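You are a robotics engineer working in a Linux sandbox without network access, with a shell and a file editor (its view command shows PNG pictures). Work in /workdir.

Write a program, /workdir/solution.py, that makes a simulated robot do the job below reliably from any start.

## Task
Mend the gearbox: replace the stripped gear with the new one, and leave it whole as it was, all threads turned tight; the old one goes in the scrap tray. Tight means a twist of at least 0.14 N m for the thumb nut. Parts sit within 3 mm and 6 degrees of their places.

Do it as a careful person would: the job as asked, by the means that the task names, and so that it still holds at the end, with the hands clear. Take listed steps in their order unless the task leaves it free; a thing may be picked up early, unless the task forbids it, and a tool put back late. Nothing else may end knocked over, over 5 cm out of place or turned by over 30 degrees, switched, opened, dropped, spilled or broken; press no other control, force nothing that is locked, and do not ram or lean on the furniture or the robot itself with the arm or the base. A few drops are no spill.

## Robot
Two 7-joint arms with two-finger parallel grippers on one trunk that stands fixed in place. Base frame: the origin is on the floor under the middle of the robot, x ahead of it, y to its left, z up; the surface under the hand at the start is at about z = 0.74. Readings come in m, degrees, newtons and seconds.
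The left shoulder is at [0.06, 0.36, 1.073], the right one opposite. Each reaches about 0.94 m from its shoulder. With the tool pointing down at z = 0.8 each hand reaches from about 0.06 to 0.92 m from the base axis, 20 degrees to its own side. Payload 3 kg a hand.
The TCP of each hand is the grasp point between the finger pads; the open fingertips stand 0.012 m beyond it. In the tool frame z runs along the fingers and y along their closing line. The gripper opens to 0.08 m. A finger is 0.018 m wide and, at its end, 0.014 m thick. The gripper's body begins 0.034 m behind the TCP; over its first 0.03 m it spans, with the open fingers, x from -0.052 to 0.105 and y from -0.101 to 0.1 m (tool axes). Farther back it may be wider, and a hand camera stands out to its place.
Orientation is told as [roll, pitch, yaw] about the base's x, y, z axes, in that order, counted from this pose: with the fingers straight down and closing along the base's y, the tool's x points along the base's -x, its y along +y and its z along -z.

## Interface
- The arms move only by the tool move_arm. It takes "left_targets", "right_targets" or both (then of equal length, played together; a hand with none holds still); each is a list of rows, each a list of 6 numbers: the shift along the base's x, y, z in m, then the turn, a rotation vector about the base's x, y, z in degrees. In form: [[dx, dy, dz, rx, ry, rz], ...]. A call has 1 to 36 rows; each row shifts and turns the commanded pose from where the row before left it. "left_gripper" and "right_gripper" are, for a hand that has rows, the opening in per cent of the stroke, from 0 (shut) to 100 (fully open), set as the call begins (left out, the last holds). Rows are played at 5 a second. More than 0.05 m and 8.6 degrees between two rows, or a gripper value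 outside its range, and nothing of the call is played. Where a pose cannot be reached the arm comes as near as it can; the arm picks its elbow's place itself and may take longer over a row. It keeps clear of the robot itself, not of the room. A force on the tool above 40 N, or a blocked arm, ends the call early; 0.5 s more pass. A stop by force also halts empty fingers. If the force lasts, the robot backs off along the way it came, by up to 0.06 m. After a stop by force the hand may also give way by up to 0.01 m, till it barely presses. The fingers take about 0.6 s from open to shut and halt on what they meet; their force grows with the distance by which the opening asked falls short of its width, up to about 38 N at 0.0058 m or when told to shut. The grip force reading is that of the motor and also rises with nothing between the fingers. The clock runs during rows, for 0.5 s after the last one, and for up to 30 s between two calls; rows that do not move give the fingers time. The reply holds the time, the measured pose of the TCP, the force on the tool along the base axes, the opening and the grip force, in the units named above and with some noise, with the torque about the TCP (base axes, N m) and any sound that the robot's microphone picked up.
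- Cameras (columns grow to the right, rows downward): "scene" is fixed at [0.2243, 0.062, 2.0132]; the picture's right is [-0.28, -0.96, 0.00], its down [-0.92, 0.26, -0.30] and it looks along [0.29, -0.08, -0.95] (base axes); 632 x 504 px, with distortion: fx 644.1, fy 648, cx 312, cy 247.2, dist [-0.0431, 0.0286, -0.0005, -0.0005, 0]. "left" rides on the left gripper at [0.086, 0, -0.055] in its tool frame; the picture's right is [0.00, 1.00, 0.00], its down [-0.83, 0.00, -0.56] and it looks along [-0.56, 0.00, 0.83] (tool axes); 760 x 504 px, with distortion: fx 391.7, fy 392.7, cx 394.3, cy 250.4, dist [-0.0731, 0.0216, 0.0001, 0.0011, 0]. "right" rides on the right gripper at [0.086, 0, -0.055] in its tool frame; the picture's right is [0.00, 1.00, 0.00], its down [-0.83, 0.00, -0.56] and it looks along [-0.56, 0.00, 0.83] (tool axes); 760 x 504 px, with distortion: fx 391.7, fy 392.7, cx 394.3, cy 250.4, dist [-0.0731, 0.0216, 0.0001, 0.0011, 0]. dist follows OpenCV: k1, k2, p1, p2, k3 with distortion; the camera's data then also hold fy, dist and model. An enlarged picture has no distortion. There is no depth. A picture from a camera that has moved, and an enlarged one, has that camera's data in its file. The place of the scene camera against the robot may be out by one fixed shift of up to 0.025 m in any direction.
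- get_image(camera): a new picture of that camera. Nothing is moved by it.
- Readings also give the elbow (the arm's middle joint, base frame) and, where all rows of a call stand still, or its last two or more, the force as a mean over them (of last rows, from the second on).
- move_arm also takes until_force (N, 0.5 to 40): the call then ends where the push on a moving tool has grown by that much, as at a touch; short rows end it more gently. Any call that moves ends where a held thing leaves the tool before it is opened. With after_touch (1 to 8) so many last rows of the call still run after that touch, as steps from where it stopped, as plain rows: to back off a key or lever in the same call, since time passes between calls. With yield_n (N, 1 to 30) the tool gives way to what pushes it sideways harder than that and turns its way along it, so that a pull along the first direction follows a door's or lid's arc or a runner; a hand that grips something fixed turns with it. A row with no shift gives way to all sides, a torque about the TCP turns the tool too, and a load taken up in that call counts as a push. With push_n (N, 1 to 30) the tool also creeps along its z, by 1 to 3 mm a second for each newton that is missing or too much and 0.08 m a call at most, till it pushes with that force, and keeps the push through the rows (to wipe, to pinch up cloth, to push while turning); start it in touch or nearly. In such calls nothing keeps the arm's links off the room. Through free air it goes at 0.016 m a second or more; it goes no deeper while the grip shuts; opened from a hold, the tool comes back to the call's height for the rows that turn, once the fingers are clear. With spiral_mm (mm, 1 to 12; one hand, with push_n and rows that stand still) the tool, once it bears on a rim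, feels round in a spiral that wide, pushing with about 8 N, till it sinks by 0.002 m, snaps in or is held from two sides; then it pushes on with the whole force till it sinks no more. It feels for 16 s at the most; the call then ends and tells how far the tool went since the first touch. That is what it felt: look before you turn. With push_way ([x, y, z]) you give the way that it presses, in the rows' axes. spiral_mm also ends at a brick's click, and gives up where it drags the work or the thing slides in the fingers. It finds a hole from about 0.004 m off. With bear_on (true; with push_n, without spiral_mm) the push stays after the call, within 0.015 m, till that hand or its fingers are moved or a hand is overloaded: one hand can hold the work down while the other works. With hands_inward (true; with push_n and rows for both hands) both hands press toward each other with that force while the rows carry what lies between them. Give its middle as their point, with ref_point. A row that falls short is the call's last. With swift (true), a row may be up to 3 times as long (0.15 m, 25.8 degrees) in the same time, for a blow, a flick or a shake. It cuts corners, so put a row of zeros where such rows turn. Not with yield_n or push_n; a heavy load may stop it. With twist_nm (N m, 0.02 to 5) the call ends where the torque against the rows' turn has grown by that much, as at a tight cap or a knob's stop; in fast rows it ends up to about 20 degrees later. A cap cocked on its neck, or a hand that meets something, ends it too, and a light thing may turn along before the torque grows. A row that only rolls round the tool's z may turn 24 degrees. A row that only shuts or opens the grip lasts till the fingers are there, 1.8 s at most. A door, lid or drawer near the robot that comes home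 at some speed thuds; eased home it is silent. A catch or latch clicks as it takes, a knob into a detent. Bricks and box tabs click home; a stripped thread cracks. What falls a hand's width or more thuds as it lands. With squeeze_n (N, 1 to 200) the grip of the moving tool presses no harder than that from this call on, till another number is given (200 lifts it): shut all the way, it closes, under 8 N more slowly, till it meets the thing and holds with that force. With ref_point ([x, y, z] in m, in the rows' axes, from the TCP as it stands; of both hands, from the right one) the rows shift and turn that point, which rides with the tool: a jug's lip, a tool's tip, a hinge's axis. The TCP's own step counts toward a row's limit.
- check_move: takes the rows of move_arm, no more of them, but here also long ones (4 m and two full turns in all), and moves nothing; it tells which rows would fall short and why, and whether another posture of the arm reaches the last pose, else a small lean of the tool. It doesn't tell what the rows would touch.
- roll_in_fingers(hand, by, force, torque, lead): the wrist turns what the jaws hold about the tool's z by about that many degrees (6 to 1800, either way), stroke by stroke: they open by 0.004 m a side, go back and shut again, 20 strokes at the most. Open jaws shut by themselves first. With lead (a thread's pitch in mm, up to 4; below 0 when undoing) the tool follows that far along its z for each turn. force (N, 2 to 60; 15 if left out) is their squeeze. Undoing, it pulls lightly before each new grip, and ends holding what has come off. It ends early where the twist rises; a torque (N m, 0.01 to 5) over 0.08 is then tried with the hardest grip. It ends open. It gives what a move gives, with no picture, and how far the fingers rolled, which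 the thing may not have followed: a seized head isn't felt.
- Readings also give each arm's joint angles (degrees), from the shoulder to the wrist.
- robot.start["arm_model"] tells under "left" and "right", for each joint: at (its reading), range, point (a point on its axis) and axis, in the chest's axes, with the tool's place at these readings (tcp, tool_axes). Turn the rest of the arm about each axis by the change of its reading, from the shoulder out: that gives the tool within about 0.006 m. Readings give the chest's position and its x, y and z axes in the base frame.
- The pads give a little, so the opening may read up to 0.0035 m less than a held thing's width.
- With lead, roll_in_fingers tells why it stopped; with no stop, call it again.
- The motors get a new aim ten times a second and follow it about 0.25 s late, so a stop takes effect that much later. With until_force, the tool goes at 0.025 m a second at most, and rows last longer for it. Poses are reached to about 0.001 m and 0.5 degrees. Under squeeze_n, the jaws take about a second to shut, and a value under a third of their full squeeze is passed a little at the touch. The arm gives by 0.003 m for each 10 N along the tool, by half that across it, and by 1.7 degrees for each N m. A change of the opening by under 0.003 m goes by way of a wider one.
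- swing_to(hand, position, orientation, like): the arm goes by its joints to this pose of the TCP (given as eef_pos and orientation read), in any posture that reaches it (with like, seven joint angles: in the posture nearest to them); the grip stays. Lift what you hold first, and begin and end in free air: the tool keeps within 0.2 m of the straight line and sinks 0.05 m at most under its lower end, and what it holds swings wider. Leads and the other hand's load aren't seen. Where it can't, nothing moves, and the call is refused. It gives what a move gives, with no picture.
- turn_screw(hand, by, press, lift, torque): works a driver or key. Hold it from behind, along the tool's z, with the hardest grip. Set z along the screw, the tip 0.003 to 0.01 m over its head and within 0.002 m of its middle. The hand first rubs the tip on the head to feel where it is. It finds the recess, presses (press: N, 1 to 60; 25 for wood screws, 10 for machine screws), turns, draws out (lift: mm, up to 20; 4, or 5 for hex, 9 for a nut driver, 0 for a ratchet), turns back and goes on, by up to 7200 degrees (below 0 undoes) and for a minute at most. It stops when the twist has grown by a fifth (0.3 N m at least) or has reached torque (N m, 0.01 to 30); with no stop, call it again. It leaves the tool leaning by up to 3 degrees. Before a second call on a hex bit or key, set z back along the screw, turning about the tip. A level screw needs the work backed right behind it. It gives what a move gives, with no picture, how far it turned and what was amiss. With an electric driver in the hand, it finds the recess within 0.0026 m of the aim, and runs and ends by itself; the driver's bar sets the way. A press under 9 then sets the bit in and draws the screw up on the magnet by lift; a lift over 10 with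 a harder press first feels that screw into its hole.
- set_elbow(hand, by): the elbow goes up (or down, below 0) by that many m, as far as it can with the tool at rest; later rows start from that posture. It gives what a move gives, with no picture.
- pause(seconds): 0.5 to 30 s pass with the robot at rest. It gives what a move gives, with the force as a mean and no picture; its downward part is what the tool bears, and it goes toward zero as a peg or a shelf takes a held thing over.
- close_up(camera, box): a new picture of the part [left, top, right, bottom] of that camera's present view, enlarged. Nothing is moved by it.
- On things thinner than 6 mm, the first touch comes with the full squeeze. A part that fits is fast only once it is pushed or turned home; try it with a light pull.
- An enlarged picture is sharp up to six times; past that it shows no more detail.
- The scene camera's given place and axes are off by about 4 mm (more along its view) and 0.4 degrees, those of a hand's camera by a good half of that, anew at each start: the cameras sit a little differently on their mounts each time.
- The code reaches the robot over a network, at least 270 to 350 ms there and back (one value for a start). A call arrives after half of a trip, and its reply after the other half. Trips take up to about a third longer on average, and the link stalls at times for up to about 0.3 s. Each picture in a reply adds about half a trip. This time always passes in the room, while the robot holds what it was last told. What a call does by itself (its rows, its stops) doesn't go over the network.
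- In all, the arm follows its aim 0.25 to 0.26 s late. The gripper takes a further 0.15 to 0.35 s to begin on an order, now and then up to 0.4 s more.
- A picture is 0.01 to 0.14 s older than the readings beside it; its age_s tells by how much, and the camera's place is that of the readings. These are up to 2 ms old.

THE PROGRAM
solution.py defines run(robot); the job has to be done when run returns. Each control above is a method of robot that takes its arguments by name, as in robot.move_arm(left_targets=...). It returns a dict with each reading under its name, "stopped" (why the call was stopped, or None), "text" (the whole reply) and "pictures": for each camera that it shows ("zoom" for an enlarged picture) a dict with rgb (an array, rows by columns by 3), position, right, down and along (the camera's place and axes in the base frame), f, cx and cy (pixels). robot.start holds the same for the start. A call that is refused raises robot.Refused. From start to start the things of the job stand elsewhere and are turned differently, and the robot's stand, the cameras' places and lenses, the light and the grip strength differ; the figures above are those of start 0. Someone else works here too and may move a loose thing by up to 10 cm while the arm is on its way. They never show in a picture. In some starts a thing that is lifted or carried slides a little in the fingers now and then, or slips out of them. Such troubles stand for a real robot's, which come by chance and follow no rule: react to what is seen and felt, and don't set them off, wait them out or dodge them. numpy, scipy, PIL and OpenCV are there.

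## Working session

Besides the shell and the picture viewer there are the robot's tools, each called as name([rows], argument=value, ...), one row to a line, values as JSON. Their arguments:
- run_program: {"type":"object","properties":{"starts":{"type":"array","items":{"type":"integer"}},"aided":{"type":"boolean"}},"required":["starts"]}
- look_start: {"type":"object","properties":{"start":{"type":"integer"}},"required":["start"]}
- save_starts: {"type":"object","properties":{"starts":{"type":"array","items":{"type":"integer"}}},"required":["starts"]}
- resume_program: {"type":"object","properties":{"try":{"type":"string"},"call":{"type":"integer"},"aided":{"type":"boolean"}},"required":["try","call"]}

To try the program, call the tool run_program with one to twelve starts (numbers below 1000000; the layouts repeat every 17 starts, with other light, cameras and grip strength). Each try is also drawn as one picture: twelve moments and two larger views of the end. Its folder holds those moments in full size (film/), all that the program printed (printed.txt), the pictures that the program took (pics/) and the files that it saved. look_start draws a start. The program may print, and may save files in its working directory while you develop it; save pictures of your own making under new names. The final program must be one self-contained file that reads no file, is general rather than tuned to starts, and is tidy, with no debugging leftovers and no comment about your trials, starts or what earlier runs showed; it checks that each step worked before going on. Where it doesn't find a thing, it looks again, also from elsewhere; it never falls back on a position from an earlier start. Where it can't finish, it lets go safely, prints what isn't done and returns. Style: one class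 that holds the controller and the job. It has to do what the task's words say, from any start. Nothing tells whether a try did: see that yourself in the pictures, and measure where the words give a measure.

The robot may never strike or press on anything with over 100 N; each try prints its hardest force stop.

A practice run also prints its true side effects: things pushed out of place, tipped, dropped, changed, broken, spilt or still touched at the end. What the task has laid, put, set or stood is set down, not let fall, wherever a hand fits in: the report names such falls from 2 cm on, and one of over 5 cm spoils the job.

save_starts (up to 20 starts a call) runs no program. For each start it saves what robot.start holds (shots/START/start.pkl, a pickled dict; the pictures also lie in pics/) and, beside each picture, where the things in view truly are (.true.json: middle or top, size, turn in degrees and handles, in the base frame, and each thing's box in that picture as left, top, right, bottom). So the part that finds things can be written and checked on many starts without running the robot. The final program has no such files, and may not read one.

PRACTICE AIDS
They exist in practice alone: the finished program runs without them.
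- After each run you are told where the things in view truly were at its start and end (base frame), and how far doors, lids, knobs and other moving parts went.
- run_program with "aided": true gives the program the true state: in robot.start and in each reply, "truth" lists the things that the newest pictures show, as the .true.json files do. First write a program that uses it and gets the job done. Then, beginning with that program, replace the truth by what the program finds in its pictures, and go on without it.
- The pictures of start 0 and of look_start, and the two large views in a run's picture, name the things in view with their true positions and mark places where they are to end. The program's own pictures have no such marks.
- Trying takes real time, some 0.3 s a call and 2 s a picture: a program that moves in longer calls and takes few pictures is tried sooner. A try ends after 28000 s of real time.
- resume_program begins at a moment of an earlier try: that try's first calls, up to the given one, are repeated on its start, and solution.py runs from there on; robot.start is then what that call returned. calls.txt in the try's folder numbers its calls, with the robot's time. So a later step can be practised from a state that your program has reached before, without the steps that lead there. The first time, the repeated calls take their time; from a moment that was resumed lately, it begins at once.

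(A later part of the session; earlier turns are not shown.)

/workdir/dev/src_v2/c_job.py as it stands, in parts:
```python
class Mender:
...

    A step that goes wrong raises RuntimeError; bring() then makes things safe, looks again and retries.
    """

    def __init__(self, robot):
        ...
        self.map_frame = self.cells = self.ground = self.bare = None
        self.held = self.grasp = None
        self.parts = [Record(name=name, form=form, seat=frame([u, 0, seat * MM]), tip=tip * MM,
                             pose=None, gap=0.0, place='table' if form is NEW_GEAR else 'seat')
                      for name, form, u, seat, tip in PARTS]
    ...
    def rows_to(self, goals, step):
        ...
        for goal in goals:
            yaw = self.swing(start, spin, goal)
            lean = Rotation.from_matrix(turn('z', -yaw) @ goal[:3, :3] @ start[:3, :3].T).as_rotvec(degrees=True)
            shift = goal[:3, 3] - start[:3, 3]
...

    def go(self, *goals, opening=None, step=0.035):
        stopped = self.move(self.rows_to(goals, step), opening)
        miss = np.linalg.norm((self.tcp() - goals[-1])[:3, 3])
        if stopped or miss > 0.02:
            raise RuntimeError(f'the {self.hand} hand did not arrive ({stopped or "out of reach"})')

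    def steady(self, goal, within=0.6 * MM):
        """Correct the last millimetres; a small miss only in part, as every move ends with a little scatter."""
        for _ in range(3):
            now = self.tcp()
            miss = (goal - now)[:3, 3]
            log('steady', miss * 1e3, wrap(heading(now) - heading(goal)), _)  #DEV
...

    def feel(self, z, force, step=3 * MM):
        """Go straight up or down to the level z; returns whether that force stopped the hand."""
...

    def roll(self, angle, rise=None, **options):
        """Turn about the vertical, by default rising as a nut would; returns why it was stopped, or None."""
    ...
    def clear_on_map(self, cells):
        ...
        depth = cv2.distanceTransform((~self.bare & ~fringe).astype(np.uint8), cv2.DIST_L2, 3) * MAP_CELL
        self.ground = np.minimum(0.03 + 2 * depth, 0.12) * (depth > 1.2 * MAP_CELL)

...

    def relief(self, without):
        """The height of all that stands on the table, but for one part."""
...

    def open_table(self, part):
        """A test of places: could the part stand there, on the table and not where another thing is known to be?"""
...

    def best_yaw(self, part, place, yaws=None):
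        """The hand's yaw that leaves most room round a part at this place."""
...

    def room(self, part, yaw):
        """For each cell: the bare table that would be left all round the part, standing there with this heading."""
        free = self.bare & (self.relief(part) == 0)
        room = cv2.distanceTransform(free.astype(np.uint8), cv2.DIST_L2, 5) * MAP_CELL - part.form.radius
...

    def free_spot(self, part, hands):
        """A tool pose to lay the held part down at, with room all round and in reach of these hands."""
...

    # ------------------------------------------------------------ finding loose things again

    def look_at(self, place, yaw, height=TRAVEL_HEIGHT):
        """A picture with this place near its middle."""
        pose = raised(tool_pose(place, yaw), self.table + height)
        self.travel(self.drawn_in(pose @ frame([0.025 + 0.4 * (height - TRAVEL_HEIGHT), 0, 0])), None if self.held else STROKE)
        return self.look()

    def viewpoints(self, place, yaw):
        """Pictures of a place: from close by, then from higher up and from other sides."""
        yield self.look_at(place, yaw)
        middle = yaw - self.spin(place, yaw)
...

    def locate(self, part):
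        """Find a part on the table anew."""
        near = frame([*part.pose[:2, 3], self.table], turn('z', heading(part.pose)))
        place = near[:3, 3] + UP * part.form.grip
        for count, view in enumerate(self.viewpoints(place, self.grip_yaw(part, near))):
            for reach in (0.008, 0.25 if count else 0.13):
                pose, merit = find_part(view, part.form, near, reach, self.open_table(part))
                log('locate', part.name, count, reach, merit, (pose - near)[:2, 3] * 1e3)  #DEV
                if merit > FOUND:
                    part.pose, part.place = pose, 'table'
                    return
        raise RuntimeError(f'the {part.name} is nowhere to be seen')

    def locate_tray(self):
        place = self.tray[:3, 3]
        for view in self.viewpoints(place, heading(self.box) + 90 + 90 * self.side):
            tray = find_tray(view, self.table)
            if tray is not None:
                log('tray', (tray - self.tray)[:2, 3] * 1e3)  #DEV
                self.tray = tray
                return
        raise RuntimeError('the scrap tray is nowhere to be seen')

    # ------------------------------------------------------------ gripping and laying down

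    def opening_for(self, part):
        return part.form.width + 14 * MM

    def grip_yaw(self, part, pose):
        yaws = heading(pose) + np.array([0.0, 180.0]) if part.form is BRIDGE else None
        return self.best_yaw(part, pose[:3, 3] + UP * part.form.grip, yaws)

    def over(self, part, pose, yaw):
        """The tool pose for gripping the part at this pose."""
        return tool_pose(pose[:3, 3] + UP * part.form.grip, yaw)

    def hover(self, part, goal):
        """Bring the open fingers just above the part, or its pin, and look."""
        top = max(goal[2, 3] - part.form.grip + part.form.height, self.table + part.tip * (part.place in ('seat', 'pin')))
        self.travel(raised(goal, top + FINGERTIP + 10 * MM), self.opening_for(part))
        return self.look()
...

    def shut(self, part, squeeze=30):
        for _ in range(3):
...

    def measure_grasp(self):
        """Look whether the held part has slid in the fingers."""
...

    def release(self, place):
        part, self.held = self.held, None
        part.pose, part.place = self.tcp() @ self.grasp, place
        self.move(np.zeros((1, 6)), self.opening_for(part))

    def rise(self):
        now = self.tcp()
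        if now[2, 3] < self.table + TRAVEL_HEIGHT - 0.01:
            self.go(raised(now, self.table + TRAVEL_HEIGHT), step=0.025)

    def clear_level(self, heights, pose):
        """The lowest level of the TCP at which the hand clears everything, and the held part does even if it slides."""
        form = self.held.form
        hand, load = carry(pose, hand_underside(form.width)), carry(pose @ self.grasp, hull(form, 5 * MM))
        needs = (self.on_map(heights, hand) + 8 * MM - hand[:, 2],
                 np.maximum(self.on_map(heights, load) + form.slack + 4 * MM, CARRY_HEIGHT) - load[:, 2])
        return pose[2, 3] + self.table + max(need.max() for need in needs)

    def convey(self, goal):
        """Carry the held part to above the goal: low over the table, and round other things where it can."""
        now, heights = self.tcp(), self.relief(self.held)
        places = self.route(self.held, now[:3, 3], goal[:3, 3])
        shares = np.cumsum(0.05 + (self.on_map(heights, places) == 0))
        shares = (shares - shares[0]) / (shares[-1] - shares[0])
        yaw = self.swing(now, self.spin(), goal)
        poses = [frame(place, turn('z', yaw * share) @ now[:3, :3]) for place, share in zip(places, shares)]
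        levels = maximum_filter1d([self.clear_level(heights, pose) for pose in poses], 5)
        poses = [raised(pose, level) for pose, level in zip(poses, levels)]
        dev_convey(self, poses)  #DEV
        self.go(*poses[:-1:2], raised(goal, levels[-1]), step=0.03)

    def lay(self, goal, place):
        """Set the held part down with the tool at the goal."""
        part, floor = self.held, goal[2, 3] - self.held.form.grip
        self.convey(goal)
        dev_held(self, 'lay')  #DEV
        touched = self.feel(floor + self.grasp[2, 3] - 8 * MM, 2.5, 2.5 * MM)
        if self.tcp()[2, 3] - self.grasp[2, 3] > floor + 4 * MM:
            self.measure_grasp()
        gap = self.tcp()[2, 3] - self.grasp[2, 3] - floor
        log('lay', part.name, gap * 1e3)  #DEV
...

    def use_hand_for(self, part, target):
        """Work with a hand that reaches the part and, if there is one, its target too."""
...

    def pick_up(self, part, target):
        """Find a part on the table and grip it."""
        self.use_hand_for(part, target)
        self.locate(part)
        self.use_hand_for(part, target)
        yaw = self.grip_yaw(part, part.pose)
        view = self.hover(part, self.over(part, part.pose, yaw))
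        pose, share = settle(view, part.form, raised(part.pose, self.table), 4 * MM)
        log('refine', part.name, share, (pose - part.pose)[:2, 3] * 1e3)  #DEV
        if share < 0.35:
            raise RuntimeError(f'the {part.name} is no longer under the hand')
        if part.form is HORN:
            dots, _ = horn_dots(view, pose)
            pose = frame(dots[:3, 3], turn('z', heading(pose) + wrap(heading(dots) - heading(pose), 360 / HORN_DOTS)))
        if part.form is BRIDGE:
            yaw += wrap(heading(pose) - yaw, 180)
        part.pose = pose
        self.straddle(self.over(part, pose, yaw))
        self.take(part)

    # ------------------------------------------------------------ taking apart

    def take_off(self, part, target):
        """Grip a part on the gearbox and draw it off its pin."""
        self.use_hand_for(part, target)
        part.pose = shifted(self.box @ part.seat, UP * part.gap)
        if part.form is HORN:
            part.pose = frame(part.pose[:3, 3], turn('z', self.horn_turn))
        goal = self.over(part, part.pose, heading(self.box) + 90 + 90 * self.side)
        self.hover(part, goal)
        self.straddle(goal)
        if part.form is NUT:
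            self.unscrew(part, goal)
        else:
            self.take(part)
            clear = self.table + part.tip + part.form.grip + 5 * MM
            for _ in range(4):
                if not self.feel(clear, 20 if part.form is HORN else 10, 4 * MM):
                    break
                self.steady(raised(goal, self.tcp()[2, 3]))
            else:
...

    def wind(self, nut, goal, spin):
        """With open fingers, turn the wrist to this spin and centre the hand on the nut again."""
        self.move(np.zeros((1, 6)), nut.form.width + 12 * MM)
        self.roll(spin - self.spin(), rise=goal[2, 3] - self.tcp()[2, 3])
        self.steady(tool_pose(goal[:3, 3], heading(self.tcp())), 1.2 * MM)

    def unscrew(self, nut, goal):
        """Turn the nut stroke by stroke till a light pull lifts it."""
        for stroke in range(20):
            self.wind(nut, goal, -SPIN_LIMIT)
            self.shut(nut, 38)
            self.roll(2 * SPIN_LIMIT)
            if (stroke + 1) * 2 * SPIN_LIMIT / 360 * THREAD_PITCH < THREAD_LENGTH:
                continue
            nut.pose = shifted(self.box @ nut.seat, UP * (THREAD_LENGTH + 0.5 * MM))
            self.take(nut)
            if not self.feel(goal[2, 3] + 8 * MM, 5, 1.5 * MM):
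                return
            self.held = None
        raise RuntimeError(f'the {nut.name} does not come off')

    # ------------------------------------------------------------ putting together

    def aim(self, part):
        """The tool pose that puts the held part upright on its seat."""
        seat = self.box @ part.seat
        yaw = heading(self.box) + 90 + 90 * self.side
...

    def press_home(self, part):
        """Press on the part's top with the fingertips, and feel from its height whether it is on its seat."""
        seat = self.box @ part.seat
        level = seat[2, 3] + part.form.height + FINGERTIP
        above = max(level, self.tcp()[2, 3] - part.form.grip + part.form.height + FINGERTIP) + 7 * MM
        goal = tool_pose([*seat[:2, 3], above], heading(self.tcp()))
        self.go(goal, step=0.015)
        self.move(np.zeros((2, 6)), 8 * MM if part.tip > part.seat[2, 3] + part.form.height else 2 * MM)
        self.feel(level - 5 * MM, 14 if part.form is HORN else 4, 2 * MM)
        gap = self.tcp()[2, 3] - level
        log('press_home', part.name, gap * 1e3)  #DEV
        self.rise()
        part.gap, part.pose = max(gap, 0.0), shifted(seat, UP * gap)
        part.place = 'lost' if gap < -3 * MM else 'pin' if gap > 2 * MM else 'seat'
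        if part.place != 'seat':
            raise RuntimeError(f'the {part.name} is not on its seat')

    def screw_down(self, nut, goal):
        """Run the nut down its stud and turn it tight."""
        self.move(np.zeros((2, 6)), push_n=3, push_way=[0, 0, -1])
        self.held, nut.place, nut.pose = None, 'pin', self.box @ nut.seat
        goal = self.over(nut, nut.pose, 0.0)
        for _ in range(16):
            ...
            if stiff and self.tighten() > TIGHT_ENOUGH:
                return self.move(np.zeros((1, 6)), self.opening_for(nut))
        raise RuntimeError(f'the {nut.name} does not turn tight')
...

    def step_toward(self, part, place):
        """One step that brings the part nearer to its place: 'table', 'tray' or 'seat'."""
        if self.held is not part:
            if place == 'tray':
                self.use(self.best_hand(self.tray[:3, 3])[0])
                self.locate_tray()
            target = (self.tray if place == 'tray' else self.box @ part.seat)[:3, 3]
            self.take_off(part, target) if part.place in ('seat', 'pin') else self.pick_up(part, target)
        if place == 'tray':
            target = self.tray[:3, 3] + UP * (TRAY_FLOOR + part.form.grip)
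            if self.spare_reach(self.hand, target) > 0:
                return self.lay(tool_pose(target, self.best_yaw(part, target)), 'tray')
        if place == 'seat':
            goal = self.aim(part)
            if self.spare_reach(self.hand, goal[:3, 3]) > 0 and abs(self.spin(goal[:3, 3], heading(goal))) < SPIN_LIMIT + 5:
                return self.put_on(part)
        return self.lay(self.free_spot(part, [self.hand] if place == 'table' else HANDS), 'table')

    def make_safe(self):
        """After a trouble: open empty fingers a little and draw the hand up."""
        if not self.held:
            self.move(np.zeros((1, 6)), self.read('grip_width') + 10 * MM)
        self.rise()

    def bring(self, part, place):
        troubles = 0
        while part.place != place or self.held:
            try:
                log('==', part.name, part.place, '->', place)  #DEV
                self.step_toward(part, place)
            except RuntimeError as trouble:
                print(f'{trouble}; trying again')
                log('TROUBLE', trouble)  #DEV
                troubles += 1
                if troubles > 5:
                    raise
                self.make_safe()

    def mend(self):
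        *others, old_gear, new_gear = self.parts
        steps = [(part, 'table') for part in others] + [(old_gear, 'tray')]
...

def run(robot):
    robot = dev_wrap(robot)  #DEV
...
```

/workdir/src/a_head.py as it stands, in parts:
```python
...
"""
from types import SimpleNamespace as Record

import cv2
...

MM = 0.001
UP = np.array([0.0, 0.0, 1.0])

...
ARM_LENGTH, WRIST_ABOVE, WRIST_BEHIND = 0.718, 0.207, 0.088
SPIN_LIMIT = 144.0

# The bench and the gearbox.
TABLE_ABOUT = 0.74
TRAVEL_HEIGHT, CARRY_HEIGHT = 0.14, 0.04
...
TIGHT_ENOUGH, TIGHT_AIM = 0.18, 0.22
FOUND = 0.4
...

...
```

```bash
cd /workdir && python - <<'E'
s=open('src/a_head.py').read()
s=s.replace("from types import SimpleNamespace as Record\n","from itertools import product\nfrom types import SimpleNamespace as Record\n")
s=s.replace("SPIN_LIMIT = 144.0\n","SPIN_LIMIT = 144.0\nPITCHES, ROLLS = (-28, -14, 0, 15, 30, 45), (-28, -14, 0, 14, 28)\nPLAY = 14 * MM\n")
s=s.replace('''def about_middle(''','''def swivel(way, onto):
    """The shortest turn from one direction onto another."""
    normal = np.cross(way, onto)
    sine = np.linalg.norm(normal) + 1e-12
    return Rotation.from_rotvec(normal / sine * np.arctan2(sine, np.dot(way, onto))).as_matrix()


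def backed(pose, by):
    """The tool pose, drawn back along the fingers."""
    return pose @ frame([0, 0, -by])


def righting(form, down):
    """The pitch and roll of the hand that bring a part nearest upright, and the tilt that is left.

    down is the part's own downward direction in the tool frame.
    """
    if form in (BRIDGE, SLEEVE, OLD_GEAR):
        down = np.where(down[..., 2:] < -0.1, -down, down)
    needed = np.degrees([np.arctan2(-down[..., 0], down[..., 2]), np.arcsin(np.clip(-down[..., 1], -1, 1))])
    needed[0] *= np.abs(needed[1]) < 70
    pitch, roll = np.clip(needed[0], PITCHES[0], PITCHES[-1]), np.clip(needed[1], ROLLS[0], ROLLS[-1])
    return pitch, roll, np.hypot(needed[0] - pitch, needed[1] - roll)


def about_middle(''')
s=s.replace("from types import SimpleNamespace as Record\n","")
s=s.replace('''MM = 0.001
''','''MM = 0.001
''')
s=s.replace("from itertools import product\n","from itertools import product\nfrom types import SimpleNamespace as Record\n")
s=s.replace("    return Record(colour=colour, drums=drums,","    return Record(colour=colour, drums=drums,")
open('src/a_head.py','w').write(s)

s=open('src/c_job.py').read()
def swap(first, nxt, new):
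    global s
    a=s.index(first); b=s.index(nxt,a+1); s=s[:a]+new+s[b:]
def rep(a,b):
    global s
    assert s.count(a)==1,(s.count(a),a); s=s.replace(a,b)

rep("        self.held = self.grasp = None\n","        self.held, self.grasp, self.askew = None, None, False\n")
rep("pose=None, gap=0.0, place=","pose=None, gap=0.0, tried=[], place=")
rep("""    A step that goes wrong""","""    A part's place is 'seat', 'pin' (on its pin but not home), 'table' (upright), 'tray', 'astray' (seen lying
    any other way) or 'lost'.  The grasp is the held part's pose in the tool frame; it is askew if it will only
    do for laying the part down.  A step that goes wrong""")
rep("bring() then makes things safe, looks again and retries.","bring() then makes things safe,\n    looks again and retries.")
rep("            yaw = self.swing(start, spin, goal)\n","            yaw = self.swing(start, spin, goal) if min(tilt(start), tilt(goal)) > 110 else 0.0\n")
swap("    def go(","    def steady(",'''    def go(self, *goals, opening=None, step=0.035):
        """Move through these tool poses, and to the last once more if the hand ends a little off."""
        for way in (goals, goals[-1:]):
            stopped = self.move(self.rows_to(way, step), opening)
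            miss = np.linalg.norm((self.tcp() - goals[-1])[:3, 3])
            if stopped or miss > 0.02:
                raise RuntimeError(f'the {self.hand} hand did not arrive ({stopped or "out of reach"})')
            if miss < 3 * MM:
                return

''')
swap("    def feel(","    def roll(",'''    def nudge(self, shift, force, step=3 * MM):
        """Shift the hand slowly; returns whether that force stopped it."""
        count = int(np.linalg.norm(shift) / step) + 1
        return bool(self.move([[*shift / count, 0, 0, 0]] * count, until_force=force))

    def feel(self, z, force, step=3 * MM):
        """Go straight up or down to the level z; returns whether that force stopped the hand."""
        return self.nudge(UP * (z - self.tcp()[2, 3]), force, step)

    def rise(self):
        """Go straight up to the height for travel, and point the fingers down."""
        now = self.tcp()
        if now[2, 3] < self.table + TRAVEL_HEIGHT - 0.01:
            now = raised(now, self.table + TRAVEL_HEIGHT)
            self.go(now, step=0.025)
        if tilt(now) < 176:
            self.go(frame(now[:3, 3], swivel(now[:3, 2], -UP) @ now[:3, :3]))

    def spread(self, by=PLAY):
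        """Open the fingers so much wider than they are."""
        self.move(np.zeros((1, 6)), self.read('grip_width') + by)

''')
rep("np.minimum(0.03 + 2 * depth, 0.12)","np.minimum(0.03 + 2 * depth, 0.22)")
swap("    def relief(","    def open_table(",'''    def solids(self, without):
        """The form and pose of all that is known to stand on the table, but for one part."""
        groups = [(self.box, FIXTURES)] + [(self.tray, TRAY_PIECES)] * (self.tray is not None)
        return ([(form, pose @ frame([u * MM, v * MM, 0])) for pose, pieces in groups for form, u, v in pieces]
                + [(part.form, part.pose) for part in self.parts
                   if part is not without and part.pose is not None and part.place != 'lost'])

    def relief(self, without, places, margin=4 * MM):
        """The height of what stands within a margin of each place, but for one part."""
        heights = self.on_map(self.ground, places)
        for form, pose in self.solids(without):
            offset, base = places[..., :2] - pose[:2, 3], pose[2, 3] - self.table
            if form.block is not None:
                inside = np.all(np.abs(offset @ pose[:2, :2]) < form.block[:2] + margin, axis=-1)
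                heights = np.maximum(heights, inside * (base + form.height))
            for radius, _, top, _ in form.drums:
                heights = np.maximum(heights, (np.hypot(offset[..., 0], offset[..., 1]) < radius + margin) * (base + top))
        return heights

    def hand_points(self, pose, opening):
        """Points on the hand at this pose, and under the wrist's joints, which stand out toward the shoulder."""
        out, fingers = turn('z', self.bearing(pose[:3, 3]))[:, 0], pose[:3, 2]
        wrist = pose[:3, 3] - WRIST_ABOVE * fingers - WRIST_BEHIND * swivel(-UP, fingers) @ out
        return np.vstack([carry(pose, hand_surface(opening)), wrist + ring(0.055, -0.06, np.arange(6))])

    def crowding(self, part, pose, opening):
        """A cost for how much the hand at this pose would cut into other things, and a little for coming near them."""
        points = self.hand_points(pose, opening)
        tight, loose = (self.relief(part, points, margin) for margin in (1.5 * MM, 7 * MM))
        depths = np.array([tight, loose + 5 * MM * (loose > 0)]) - (points[:, 2] - self.table)
        return np.clip(depths / MM, 0, 10).sum(1) @ [5.0, 0.2]

    def roomiest(self, part, places, axes, openings, costs):
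        """Of these tool poses the one of least cost, once crowding and the arm's limits are counted; its index."""
        lean, fingers = np.degrees(np.arccos(np.clip(-axes[:, 2, 2], -1, 1))), axes[:, :, 2]
        spins = np.abs(self.spin(places, np.degrees(np.arctan2(-axes[:, 0, 1], axes[:, 1, 1]))))
        outward = (fingers * turn('z', self.bearing(places)[:, None])[:, :, 0]).sum(1)
        short = -self.spare_reach(self.hand, places - WRIST_ABOVE * (fingers + UP))
        costs = costs + 0.02 * spins + BARRED * ((spins + lean > SPIN_LIMIT - 10) | (outward > 0.55) | (short > 0))
        best, least = None, BARRED
        for index in np.argsort(costs)[:2500]:
            if costs[index] >= least:
                break
            total = costs[index] + self.crowding(part, frame(places[index], axes[index]), openings[index])
            if total < least:
                best, least = index, total
        if best is None:
            raise RuntimeError(f'there is no room for the {self.hand} hand and the {part.name}')
        log('roomiest', part.name, least, costs[best], 'lean', lean[best], 'spin', spins[best])  #DEV
        return best

''')
swap("    def best_yaw(","    def room(","")
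rep("free = self.bare & (self.relief(part) == 0)","free = self.bare & (self.relief(part, self.cells) == 0)")
swap("    def free_spot(","    # ------------------------------------------------------------ finding loose",'''    def overhang(self, axes):
        """How far the held part, or the hand, reaches below the TCP when the tool has these axes."""
        points = np.vstack([carry(self.grasp, hull(self.held.form)), hand_surface(self.read('grip_width'))])
        return -(points @ axes[2]).min()

    def laying_pose(self, places, costs):
        """The best tool pose to lay the held part down, as upright as can be, at one of the places.

        costs(heading of the part) is what each place costs.
        """
        part, options = self.held, []
        pitch, roll, _ = righting(part.form, -self.grasp[:3, 2])
        for yaw in heading(self.box) + np.arange(0, 360, 15.0):
            pose = tool_pose([0, 0, 0], yaw, pitch, roll)
            middle, length = carry(pose @ self.grasp, part.form.middle), (pose @ self.grasp)[:, 0]
            options.append((places + [-middle[0], -middle[1], self.overhang(pose[:3, :3])], [pose[:3, :3]] * len(places),
                            costs(np.degrees(np.arctan2(length[1], length[0])))))
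        tools, axes, costs = (np.concatenate(column) for column in zip(*options))
        best = self.roomiest(part, tools, axes, np.full(len(tools), self.read('grip_width') + PLAY), costs)
        return frame(tools[best], axes[best])

    def free_spot(self, hands):
        """A tool pose to lay the held part down at, with room all round and in reach of these hands."""
        part, places = self.held, self.cells[::2, ::2].reshape(-1, 3)
        places = places[np.min([self.spare_reach(hand, places + UP * part.form.grip) for hand in hands], axis=0) > 0.03]
        places = places[np.abs(carry(np.linalg.inv(self.box), places)[:, 0]) < 0.36]
        efforts = self.on_map(self.effort(part, carry(self.box, part.seat[:3, 3])), places)

        def costs(laid):
            gaps = self.on_map(self.room(part, laid), places)
            crosswise = part.form is BRIDGE and abs(wrap(laid - heading(self.box))) > 65
            return 60 * efforts + 1200 * np.maximum(0.04 - gaps, 0) + 100 * crosswise + BARRED * (gaps < 0.012)

        return self.laying_pose(places * [1, 1, 0] + UP * self.table, costs)

''')
swap("    def look_at(","    def viewpoints(",'''    def look_at(self, place, yaw, height=TRAVEL_HEIGHT):
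        """A picture with this place near its middle."""
        around = np.vstack([place + ring(radius, 0, np.arange(12) * np.pi / 6) for radius in (0.07, 0.14)])
        height = max(height, self.on_map(self.ground, around).max() - 0.02)
        pose = raised(tool_pose(place, yaw), self.table + height)
        self.travel(self.drawn_in(pose @ frame([0.025 + 0.4 * (height - TRAVEL_HEIGHT), 0, 0])), STROKE)
        return self.look()

''')
swap("    def locate(","    def locate_tray(",'''    def locate(self, part):
        """Find a part anew that was left upright on the table."""
        near = frame([*part.pose[:2, 3], self.table], turn('z', heading(part.pose)))
        yaw = heading(self.plan_grip(part, near)[0])
        for count, view in enumerate(self.viewpoints(near[:3, 3], yaw)):
            for reach in (0.008, 0.25 if count else 0.13):
                pose, merit = find_part(view, part.form, near, reach, self.open_table(part))
                log('locate', part.name, count, reach, merit, (pose - near)[:2, 3] * 1e3)  #DEV
                if merit > FOUND:
                    part.pose = pose
                    return
        part.place = 'lost'
        raise RuntimeError(f'the {part.name} is not where it was left')

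    def could_lie(self, part, pose):
        """Whether the part could rest at this pose: on something, and not in it."""
        points = carry(pose, hull(part.form))
        heights = points[:, 2] - self.table
        return (heights.min() > -3 * MM and (heights - self.relief(part, points)).min() < 4 * MM
                and np.mean(heights < self.relief(part, points, -2.5 * MM) - 4 * MM) < 0.2)

    def find_near(self, part, place, reach, height):
        """Look at a place from four sides, and fit the part within reach of it; returns its pose and its merit."""
        place = np.array([*place[:2], self.table])
        self.use(self.best_hand(place)[0])
        middle = heading(self.tcp()) - self.spin(place, heading(self.tcp()))
        views = [self.look_at(place, middle + by, height) for by in np.copysign(1, self.spin()) * np.array([130, 45, -45, -130])]
        floor = place + grid_of_shifts(reach + 0.11 * (part.form is BRIDGE), 3 * MM)
        floor = floor[self.on_map(self.ground, floor) < 0.05]
        tops = self.relief(part, floor, part.form.radius) + part.form.radius + (40 if part.form is BRIDGE else 6) * MM
        places = np.vstack([floor[z < tops] + UP * z for z in np.arange(5, 100, 4) * MM])
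        if not len(places):
            return None, 0.0
        pose, merit = find_fallen(views, part.form, places, self.solids(part), lambda pose: self.could_lie(part, pose))
        dev_found(self, part, place, reach, pose, merit)  #DEV
        return pose, merit

    def search(self, part):
        """Find a part however it lies: where it was last, then farther and farther round."""
        last = part.pose[:3, 3]
        around = last + ring(0.22, 0, np.arange(6) * np.pi / 3)
        stations = [(last, 0.12, TRAVEL_HEIGHT), (last, 0.27, 0.26)]
        stations += [(place, 0.18, 0.22) for place in around[self.on_map(self.ground, around) < 0.1]]
        for place, reach, height in stations:
            pose, merit = self.find_near(part, place, reach, height)
            if merit > 0.6 * FOUND and (height > TRAVEL_HEIGHT or apart(pose, frame(place)) > 0.04):
                pose, merit = self.find_near(part, carry(pose, part.form.middle), 0.03, TRAVEL_HEIGHT)
            if merit > FOUND:
                return self.note(part, pose)
        raise RuntimeError(f'the {part.name} is nowhere to be seen')

    def note(self, part, pose):
        """Tell from the pose at which a part was found what its place is."""
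        seat, upright = self.box @ part.seat, tilt(pose) < (2 if part.form is BRIDGE else 7)
        part.pose, part.gap, part.place = pose, max((pose - seat)[2, 3], 0.0), 'astray'
        in_tray = carry(np.linalg.inv(self.tray) @ pose, hull(part.form))
        if part.form is OLD_GEAR and np.all(np.abs(in_tray[:, :2]) < np.array(TRAY_SIZE) / 2) and in_tray[:, 2].min() < 8 * MM:
            part.place = 'tray'
        elif upright and apart(pose, seat) < 3 * MM and part.gap < (8 if part.form is NUT else 3) * MM:
            part.place = 'pin'
        elif upright and pose[2, 3] < self.table + 2 * MM:
            part.pose, part.place = frame([*pose[:2, 3], self.table], turn('z', heading(pose))), 'table'

''')
swap("    def locate_tray(","    # ------------------------------------------------------------ gripping",'''    def locate_tray(self):
        """Find the tray anew; returns the picture that shows it."""
        place = self.tray[:3, 3]
        self.use(self.best_hand(place)[0])
        for view in self.viewpoints(place, heading(self.box) + 90 + 90 * self.side):
            tray = find_tray(view, self.table)
            if tray is not None:
                log('tray', (tray - self.tray)[:2, 3] * 1e3)  #DEV
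                self.tray = tray
                return view
        raise RuntimeError('the scrap tray is nowhere to be seen')

    def check_tray(self, gear):
        """See that the stripped gear lies in the tray."""
        view = self.locate_tray()
        inside = carry(self.tray, lattice([-0.05, 0.05], [-0.038, 0.038], 2 * MM) + UP * (TRAY_FLOOR + 8 * MM))
        shown = sample(likeness(view, gear.form.colour), project(view, inside)) > 0.5
        log('check_tray', shown.sum() * (2 * MM) ** 2 / (np.pi * gear.form.radius ** 2))  #DEV
        if shown.sum() * (2 * MM) ** 2 < 0.5 * np.pi * gear.form.radius ** 2:
            gear.place = 'lost'
            raise RuntimeError(f'the {gear.name} is not in the tray')

''')
swap("    def opening_for(","    def over(",'''    def plan_grip(self, part, pose):
        """The tool pose to grip a part at this pose, and the part's width between the fingers.

        Straight from above is best.  The hand leans where the part does, or where other things are in the way,
        and grips the part's widest piece unless it comes from the part's top.
        """
        form = part.form
        options = np.array(list(product(range(0, 360, 10), ROLLS, PITCHES, (0, 3), (0, -45, 45) if form is BRIDGE else (0,))))
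        axes = turn('ZXY', options[:, :3] + [np.degrees(np.arctan2(pose[1, 0], pose[0, 0])), 0, 0]) @ TOOL_DOWN
        down, jaws = -pose[:3, 2] @ axes, np.abs(axes[:, :, 1] @ pose[:3, :3])
        from_top = down[:, 2] > 0.9
        if form is BRIDGE:
            widths = jaws[:, 1] * form.width + jaws[:, 2] * form.height
            skew = 2 * jaws[:, 0] + jaws[:, 1:].min(1)
        else:
            widths, skew = np.where(from_top, form.width, 2 * form.radius), jaws[:, 2]
        holds = np.where(from_top[:, None], UP * (form.grip - 9 * MM), form.middle) + options[:, 4:] * [MM, 0, 0]
        places = carry(pose, holds) - np.where(from_top, 9 * MM, 3 * MM)[:, None] * axes[:, :, 2]
        tips = places[:, 2] - np.abs(axes[:, 2, :]) @ [9 * MM, 14 * MM, FINGERTIP] - np.abs(axes[:, 2, 1]) * (widths + PLAY) / 2
        lifts = np.maximum(self.table + 1 * MM - tips, 0) + options[:, 3] * MM
        leans, left = np.hypot(options[:, 1], options[:, 2]), righting(form, down)[2]
        costs = (0.4 * leans + 25 * (options[:, 1:] != 0).any(1) + 100 * skew + BARRED * (skew > 0.6)
                 + (lifts / MM) ** 2 * np.where(from_top, 2.0, 0.4) + 0.2 * np.abs(options[:, 4])
                 + np.where(left < 35, 1.5 * left, np.where(down[:, 2] < -0.9, 60 + 300 * (1 + down[:, 2]), 150)))
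        for tried in part.tried:
            costs += 80 * np.exp(4 * (np.einsum('nij,ij->n', axes, tried[:3, :3]) - 3))
        places = places + lifts[:, None] * UP
        best = self.roomiest(part, places, axes, widths + PLAY, costs)
        log('plan', part.name, options[best], 'lift', lifts[best] * 1e3, 'width', widths[best] * 1e3, 'down', down[best], 'left', left[best])  #DEV
        return frame(places[best], axes[best]), widths[best]

''')
rep("top + FINGERTIP + 10 * MM), self.opening_for(part))","top + FINGERTIP + 10 * MM), part.form.width + PLAY)")
swap("    def shut(","    def measure_grasp(",'''    def shut(self, part, squeeze=30, width=None):
        """Shut the fingers on a part: on its usual grip, or on about this width."""
        opening = self.read('grip_width')
        for _ in range(3):
            if not self.move(np.zeros((1, 6)), 0.0, squeeze_n=squeeze):
                break
            self.move([[0, 0, 1.5 * MM, 0, 0, 0]], opening)
        least, most = (part.form.width - 2.5 * MM, part.form.width + 2.5 * MM) if width is None else (0.5 * width, width + 6 * MM)
        if not least < self.read('grip_width') < most or self.read('grip_force') < 10:
            raise RuntimeError(f'the fingers did not close on the {part.name}')

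    def take(self, part, width=None):
        """Shut the fingers on the part and note how it lies in them, now that they have centred and squared it."""
        self.shut(part, width=width)
        grasp, form = np.linalg.inv(self.tcp()) @ part.pose, part.form
        square = [1, 1, 0] if form.block is None else [0, 1, 0] if self.read('grip_width') > 20 * MM else [0, 0, 1]
        axes = swivel(grasp[:3, :3] @ (grasp[1, :3] * square), [0, 1, 0]) @ grasp[:3, :3]
        self.grasp = about_middle(form, carry(grasp, form.middle) * [1, 0, 1], axes)
        self.held, self.askew, part.tried = part, width is not None, []
        dev_held(self, 'took')  #DEV

''')
swap("    def release(","    def use_hand_for(",'''    def release(self, place):
        part, self.held = self.held, None
        part.pose, part.place = self.tcp() @ self.grasp, place
        self.spread()

    def clear_level(self, pose):
        """The lowest level of the TCP at which the hand clears everything, and the held part does even if it slides."""
        part = self.held
        hand, load = self.hand_points(pose, self.read('grip_width')), carry(pose @ self.grasp, hull(part.form, 5 * MM))
        needs = (self.relief(part, hand, 8 * MM) + 8 * MM - hand[:, 2],
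                 np.maximum(self.relief(part, load) + part.form.slack + 4 * MM, CARRY_HEIGHT) - load[:, 2])
        return pose[2, 3] + self.table + max(need.max() for need in needs)

    def convey(self, goal):
        """Carry the held part to above the goal: low over the table, and round other things where it can."""
        now = self.tcp()
        places = self.route(self.held, now[:3, 3], goal[:3, 3])
        shares = np.cumsum(0.05 + (self.relief(self.held, places) == 0))
        shares = (shares - shares[0]) / (shares[-1] - shares[0])
        yaw = self.swing(now, self.spin(), goal)
        poses = [frame(place, turn('z', yaw * (share - 1)) @ goal[:3, :3]) for place, share in zip(places, shares)]
        levels = maximum_filter1d([self.clear_level(pose) for pose in poses], 5)
        poses = [raised(pose, level) for pose, level in zip(poses, levels)]
        dev_convey(self, poses)  #DEV
        self.go(*poses[:-1:2], poses[-1], step=0.03)

    def lay(self, goal, place):
        """Set the held part down with the tool at the goal."""
        part, floor = self.held, self.table + TRAY_FLOOR * (place == 'tray')
        self.convey(goal)
        dev_held(self, 'lay')  #DEV
        touched = self.feel(floor + self.overhang(goal[:3, :3]) - 8 * MM, 2.5, 2.5 * MM)
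        if self.tcp()[2, 3] - self.overhang(goal[:3, :3]) > floor + 4 * MM and not self.askew:
            self.measure_grasp()
        gap = self.tcp()[2, 3] - self.overhang(goal[:3, :3]) - floor
        log('lay', part.name, gap * 1e3)  #DEV
        if not touched or gap > (12 if self.askew else 6) * MM:
            self.bare &= ~self.within(goal, 0.03)
            raise RuntimeError(f'the {part.name} did not come to stand on the {place}')
        self.release('lost' if self.askew else place)
        if self.askew:
            self.go(backed(self.tcp(), 0.025), step=0.01)
        self.rise()

''')
swap("    def pick_up(","    # ------------------------------------------------------------ taking apart",'''    def pick_up(self, part, target):
        """Find a loose part and grip it."""
        self.use_hand_for(part, target)
        if part.place == 'table':
            self.locate(part)
            self.use_hand_for(part, target)
        goal, width = self.plan_grip(part, part.pose)
        yaw = heading(goal)
        if part.place == 'astray' or not np.allclose(goal, self.over(part, part.pose, yaw), atol=1 * MM):
            return self.rescue(part, goal, width)
        view = self.hover(part, goal)
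        pose, share = settle(view, part.form, raised(part.pose, self.table), 4 * MM)
        log('refine', part.name, share, (pose - part.pose)[:2, 3] * 1e3)  #DEV
        if share < 0.35:
            raise RuntimeError(f'the {part.name} is no longer under the hand')
        if part.form is HORN:
            dots, contrast = horn_dots(view, pose)
            log('dots', contrast)  #DEV
            pose = frame(dots[:3, 3], turn('z', heading(pose) + wrap(heading(dots) - heading(pose), 360 / HORN_DOTS)))
        if part.form is BRIDGE:
            yaw += wrap(heading(pose) - yaw, 180)
        part.pose = pose
        part.tried.append(goal)
        self.straddle(self.over(part, pose, yaw))
        self.take(part)

    # ------------------------------------------------------------ parts that lie awkwardly

    def rescue(self, part, goal, width):
        """Grip a part with the tool at the goal, feeling the way in, and lift it out."""
        part.place = 'lost'
        part.tried.append(goal)
        near = backed(goal, 0.015)
        self.travel(raised(near, self.table + TRAVEL_HEIGHT), width + PLAY)
        if not self.feel(near[2, 3], 4, 5 * MM):
            self.go(near)
            self.nudge((goal - self.tcp())[:3, 3], 4)
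        if np.linalg.norm((goal - self.tcp())[:3, 3]) > 4 * MM:
            raise RuntimeError('the hand met something on its way down')
        self.take(part, width)
        if self.feel(self.table + TRAVEL_HEIGHT + 0.03, 15, 5 * MM):
            self.release('lost')
            raise RuntimeError(f'the {part.name} is caught')

    def turn_over(self, part):
        """Pass a part that is held upside down to the other hand, which takes it by its top."""
        giver, taker, side = self.hand, HANDS[self.hand == 'left'], self.side
        across, axis = self.box[:3, 1], self.grasp[:3, 2]
        meeting = [np.clip((self.box[:2, 3] @ across[:2] - 0.11) / across[0], 0.42, 0.66), 0.0, self.table + 0.21]
        self.travel(tool_pose(np.subtract(meeting, [0, 0.05 * side, 0]), 0.0))
        self.go(frame(meeting, turn('x', 90 * side) @ TOOL_DOWN @ swivel(axis, UP)))
        place = carry(self.tcp() @ self.grasp, UP * part.form.grip)
        goal = frame(place, turn('x', -90 * side) @ turn('z', 90 * side) @ TOOL_DOWN)
        self.held, self.hand = None, taker
        try:
            self.travel(tool_pose(place + [0, 0.18 * side, 0], 90 * side), part.form.width + PLAY)
            self.go(backed(goal, 0.08), backed(goal, 0.03), step=0.015)
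            self.nudge((goal - self.tcp())[:3, 3], 3)
            dev_handover(self, goal)  #DEV
            self.shut(part)
            giver, taker, self.grasp = taker, giver, frame(UP * part.form.grip, TOOL_DOWN)
        except RuntimeError as trouble:
            print(trouble)
        self.hand = taker
        self.spread()
        self.go(backed(self.tcp(), 0.04), backed(self.tcp(), 0.16), step=0.02)
        self.rise()
        self.use(giver)
        self.held = part
        self.rise()

''')
swap("    def wind(","    # ------------------------------------------------------------ putting together",'''    def wind(self, nut, goal, spin):
        """With open fingers, turn the wrist to this spin and centre the hand on the nut again."""
        self.move([[0, 0, goal[2, 3] + 3 * MM - self.tcp()[2, 3], 0, 0, 0]], nut.form.width + 12 * MM)
        self.roll(spin - self.spin(), rise=0.0)
        goal = tool_pose(goal[:3, 3], heading(self.tcp()))
        self.go(goal)
        self.steady(goal, 1.2 * MM)

    def unscrew(self, nut):
        """Turn the nut stroke by stroke till a light pull lifts it."""
        seat, stride = self.box @ nut.seat, THREAD_PITCH * 2 * SPIN_LIMIT / 360
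        for _ in range(20):
            self.wind(nut, self.over(nut, shifted(seat, UP * 0.8 * nut.gap), 0.0), -SPIN_LIMIT)
            self.shut(nut, 38)
            self.roll(2 * SPIN_LIMIT)
            nut.place, nut.gap = 'pin', min(nut.gap + stride, THREAD_LENGTH)
            if nut.gap < THREAD_LENGTH:
                continue
            nut.pose = shifted(seat, UP * (THREAD_LENGTH + 0.5 * MM))
            self.take(nut)
            if not self.nudge(UP * 6 * MM, 5, 1.5 * MM):
                return
            self.held = None
        raise RuntimeError(f'the {nut.name} does not come off')

''')
rep("self.unscrew(part, goal)","self.unscrew(part)")
swap("    def press_home(","    def screw_down(",'''    def press_home(self, part):
        """Press on the part's top with the fingertips, and feel from their height whether it is on its seat."""
        seat, (top, opening) = self.box @ part.seat, part.form.press
        level = seat[2, 3] + top + FINGERTIP
        above = max(level, self.tcp()[2, 3] - part.form.grip + part.form.height + FINGERTIP) + 8 * MM
        goal = tool_pose([*seat[:2, 3], above], heading(self.tcp()))
        leeway = (4.5 if DISC[0] * MM == part.form.radius else 2.8) * MM
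        for _ in range(2):
            self.go(goal, step=0.015)
            self.move(np.zeros((2, 6)), opening)
            self.steady(goal, 1 * MM)
            self.feel(level - 7 * MM, 14 if part.form is HORN else 4, 2 * MM)
            gap = self.tcp()[2, 3] - level
            log('press_home', part.name, gap * 1e3)  #DEV
            if abs(gap) < leeway:
                break
        self.rise()
        part.gap, part.pose, part.place = 0.0, seat, 'seat' if abs(gap) < leeway else 'lost'
        if part.place != 'seat':
            raise RuntimeError(f'the {part.name} is not on its seat')

''')
rep("return self.move(np.zeros((1, 6)), self.opening_for(nut))","return self.spread()")
swap("    def step_toward(","def run(",'''    def step_toward(self, part, place):
        """One step that brings the part nearer to its place: 'table', 'tray' or 'seat'."""
        if self.held is not part:
            if part.place == 'lost':
                return self.search(part)
            if place == 'tray':
                self.locate_tray()
            target = (self.tray if place == 'tray' else self.box @ part.seat)[:3, 3]
            self.take_off(part, target) if part.place in ('seat', 'pin') else self.pick_up(part, target)
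        if self.grasp[2, 2] > 0.85 and righting(part.form, -self.grasp[:3, 2])[2] > 90:
            self.turn_over(part)
        if place == 'tray' and self.spare_reach(self.hand, self.tray[:3, 3] + UP * part.form.grip) > 0.005:
            self.lay(self.laying_pose(carry(self.tray, [UP * TRAY_FLOOR]), lambda _: [0.0]), 'tray')
            return self.check_tray(part)
        if place == 'seat' and not self.askew:
            goal = self.aim(part)
            if self.spare_reach(self.hand, goal[:3, 3]) > 0 and abs(self.spin(goal[:3, 3], heading(goal))) < SPIN_LIMIT + 5:
                return self.put_on(part)
        return self.lay(self.free_spot([self.hand] if place == 'table' else HANDS), 'table')

    def make_safe(self):
        """After a trouble: open empty fingers a little and draw the hand up."""
        if not self.held:
            self.spread(10 * MM)
        self.rise()

    def bring(self, part, place):
        for _ in range(MOST_STEPS):
            try:
                log('==', part.name, part.place, '->', place)  #DEV
                self.step_toward(part, place)
            except RuntimeError as trouble:
                print(f'{trouble}; trying again')
                log('TROUBLE', trouble)  #DEV
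                self.make_safe()
            if part.place == place and not self.held:
                return
        raise RuntimeError(f'the {part.name} could not be brought to the {place}')

    def wind_up(self):
        """Set down what is still held, and take the hand out of the way."""
        try:
            if self.held:
                self.lay(self.free_spot([self.hand]), 'table')
        except RuntimeError:
            if self.held:
                self.feel(self.table, 3)
                self.release('lost')
        self.rest()

    def mend(self):
        *others, old_gear, new_gear = self.parts
        steps = [(part, 'table') for part in others] + [(old_gear, 'tray')]
        steps += [(part, 'seat') for part in [new_gear] + others[::-1]]
        try:
            self.survey()
            while steps:
                self.bring(*steps[0])
                steps.pop(0)
            print('The gearbox is mended.')
        except (RuntimeError, self.robot.Refused) as trouble:
            print(f'Stopped: {trouble}. Not done:', ', '.join(f'{part.name} to the {place}' for part, place in steps))
        self.wind_up()


''')
open('src/c_job.py','w').write(s)
s=open('src/a_head.py').read()
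s=s.replace("FOUND = 0.4\n","FOUND, BARRED, MOST_STEPS = 0.4, 1e4, 20\n")
open('src/a_head.py','w').write(s)
E
python -c "import scipy,numpy,cv2;print(scipy.__version__,numpy.__version__,cv2.__version__)"; grep -n "opening_for\|best_yaw\|grip_yaw\|hand_underside" src/*.py; nproc; free -g | head -2
```

```text
1.16.1 2.3.5 4.12.0
2
               total        used        free      shared  buff/cache   available
Mem:               3           0           3           0           0           3
```

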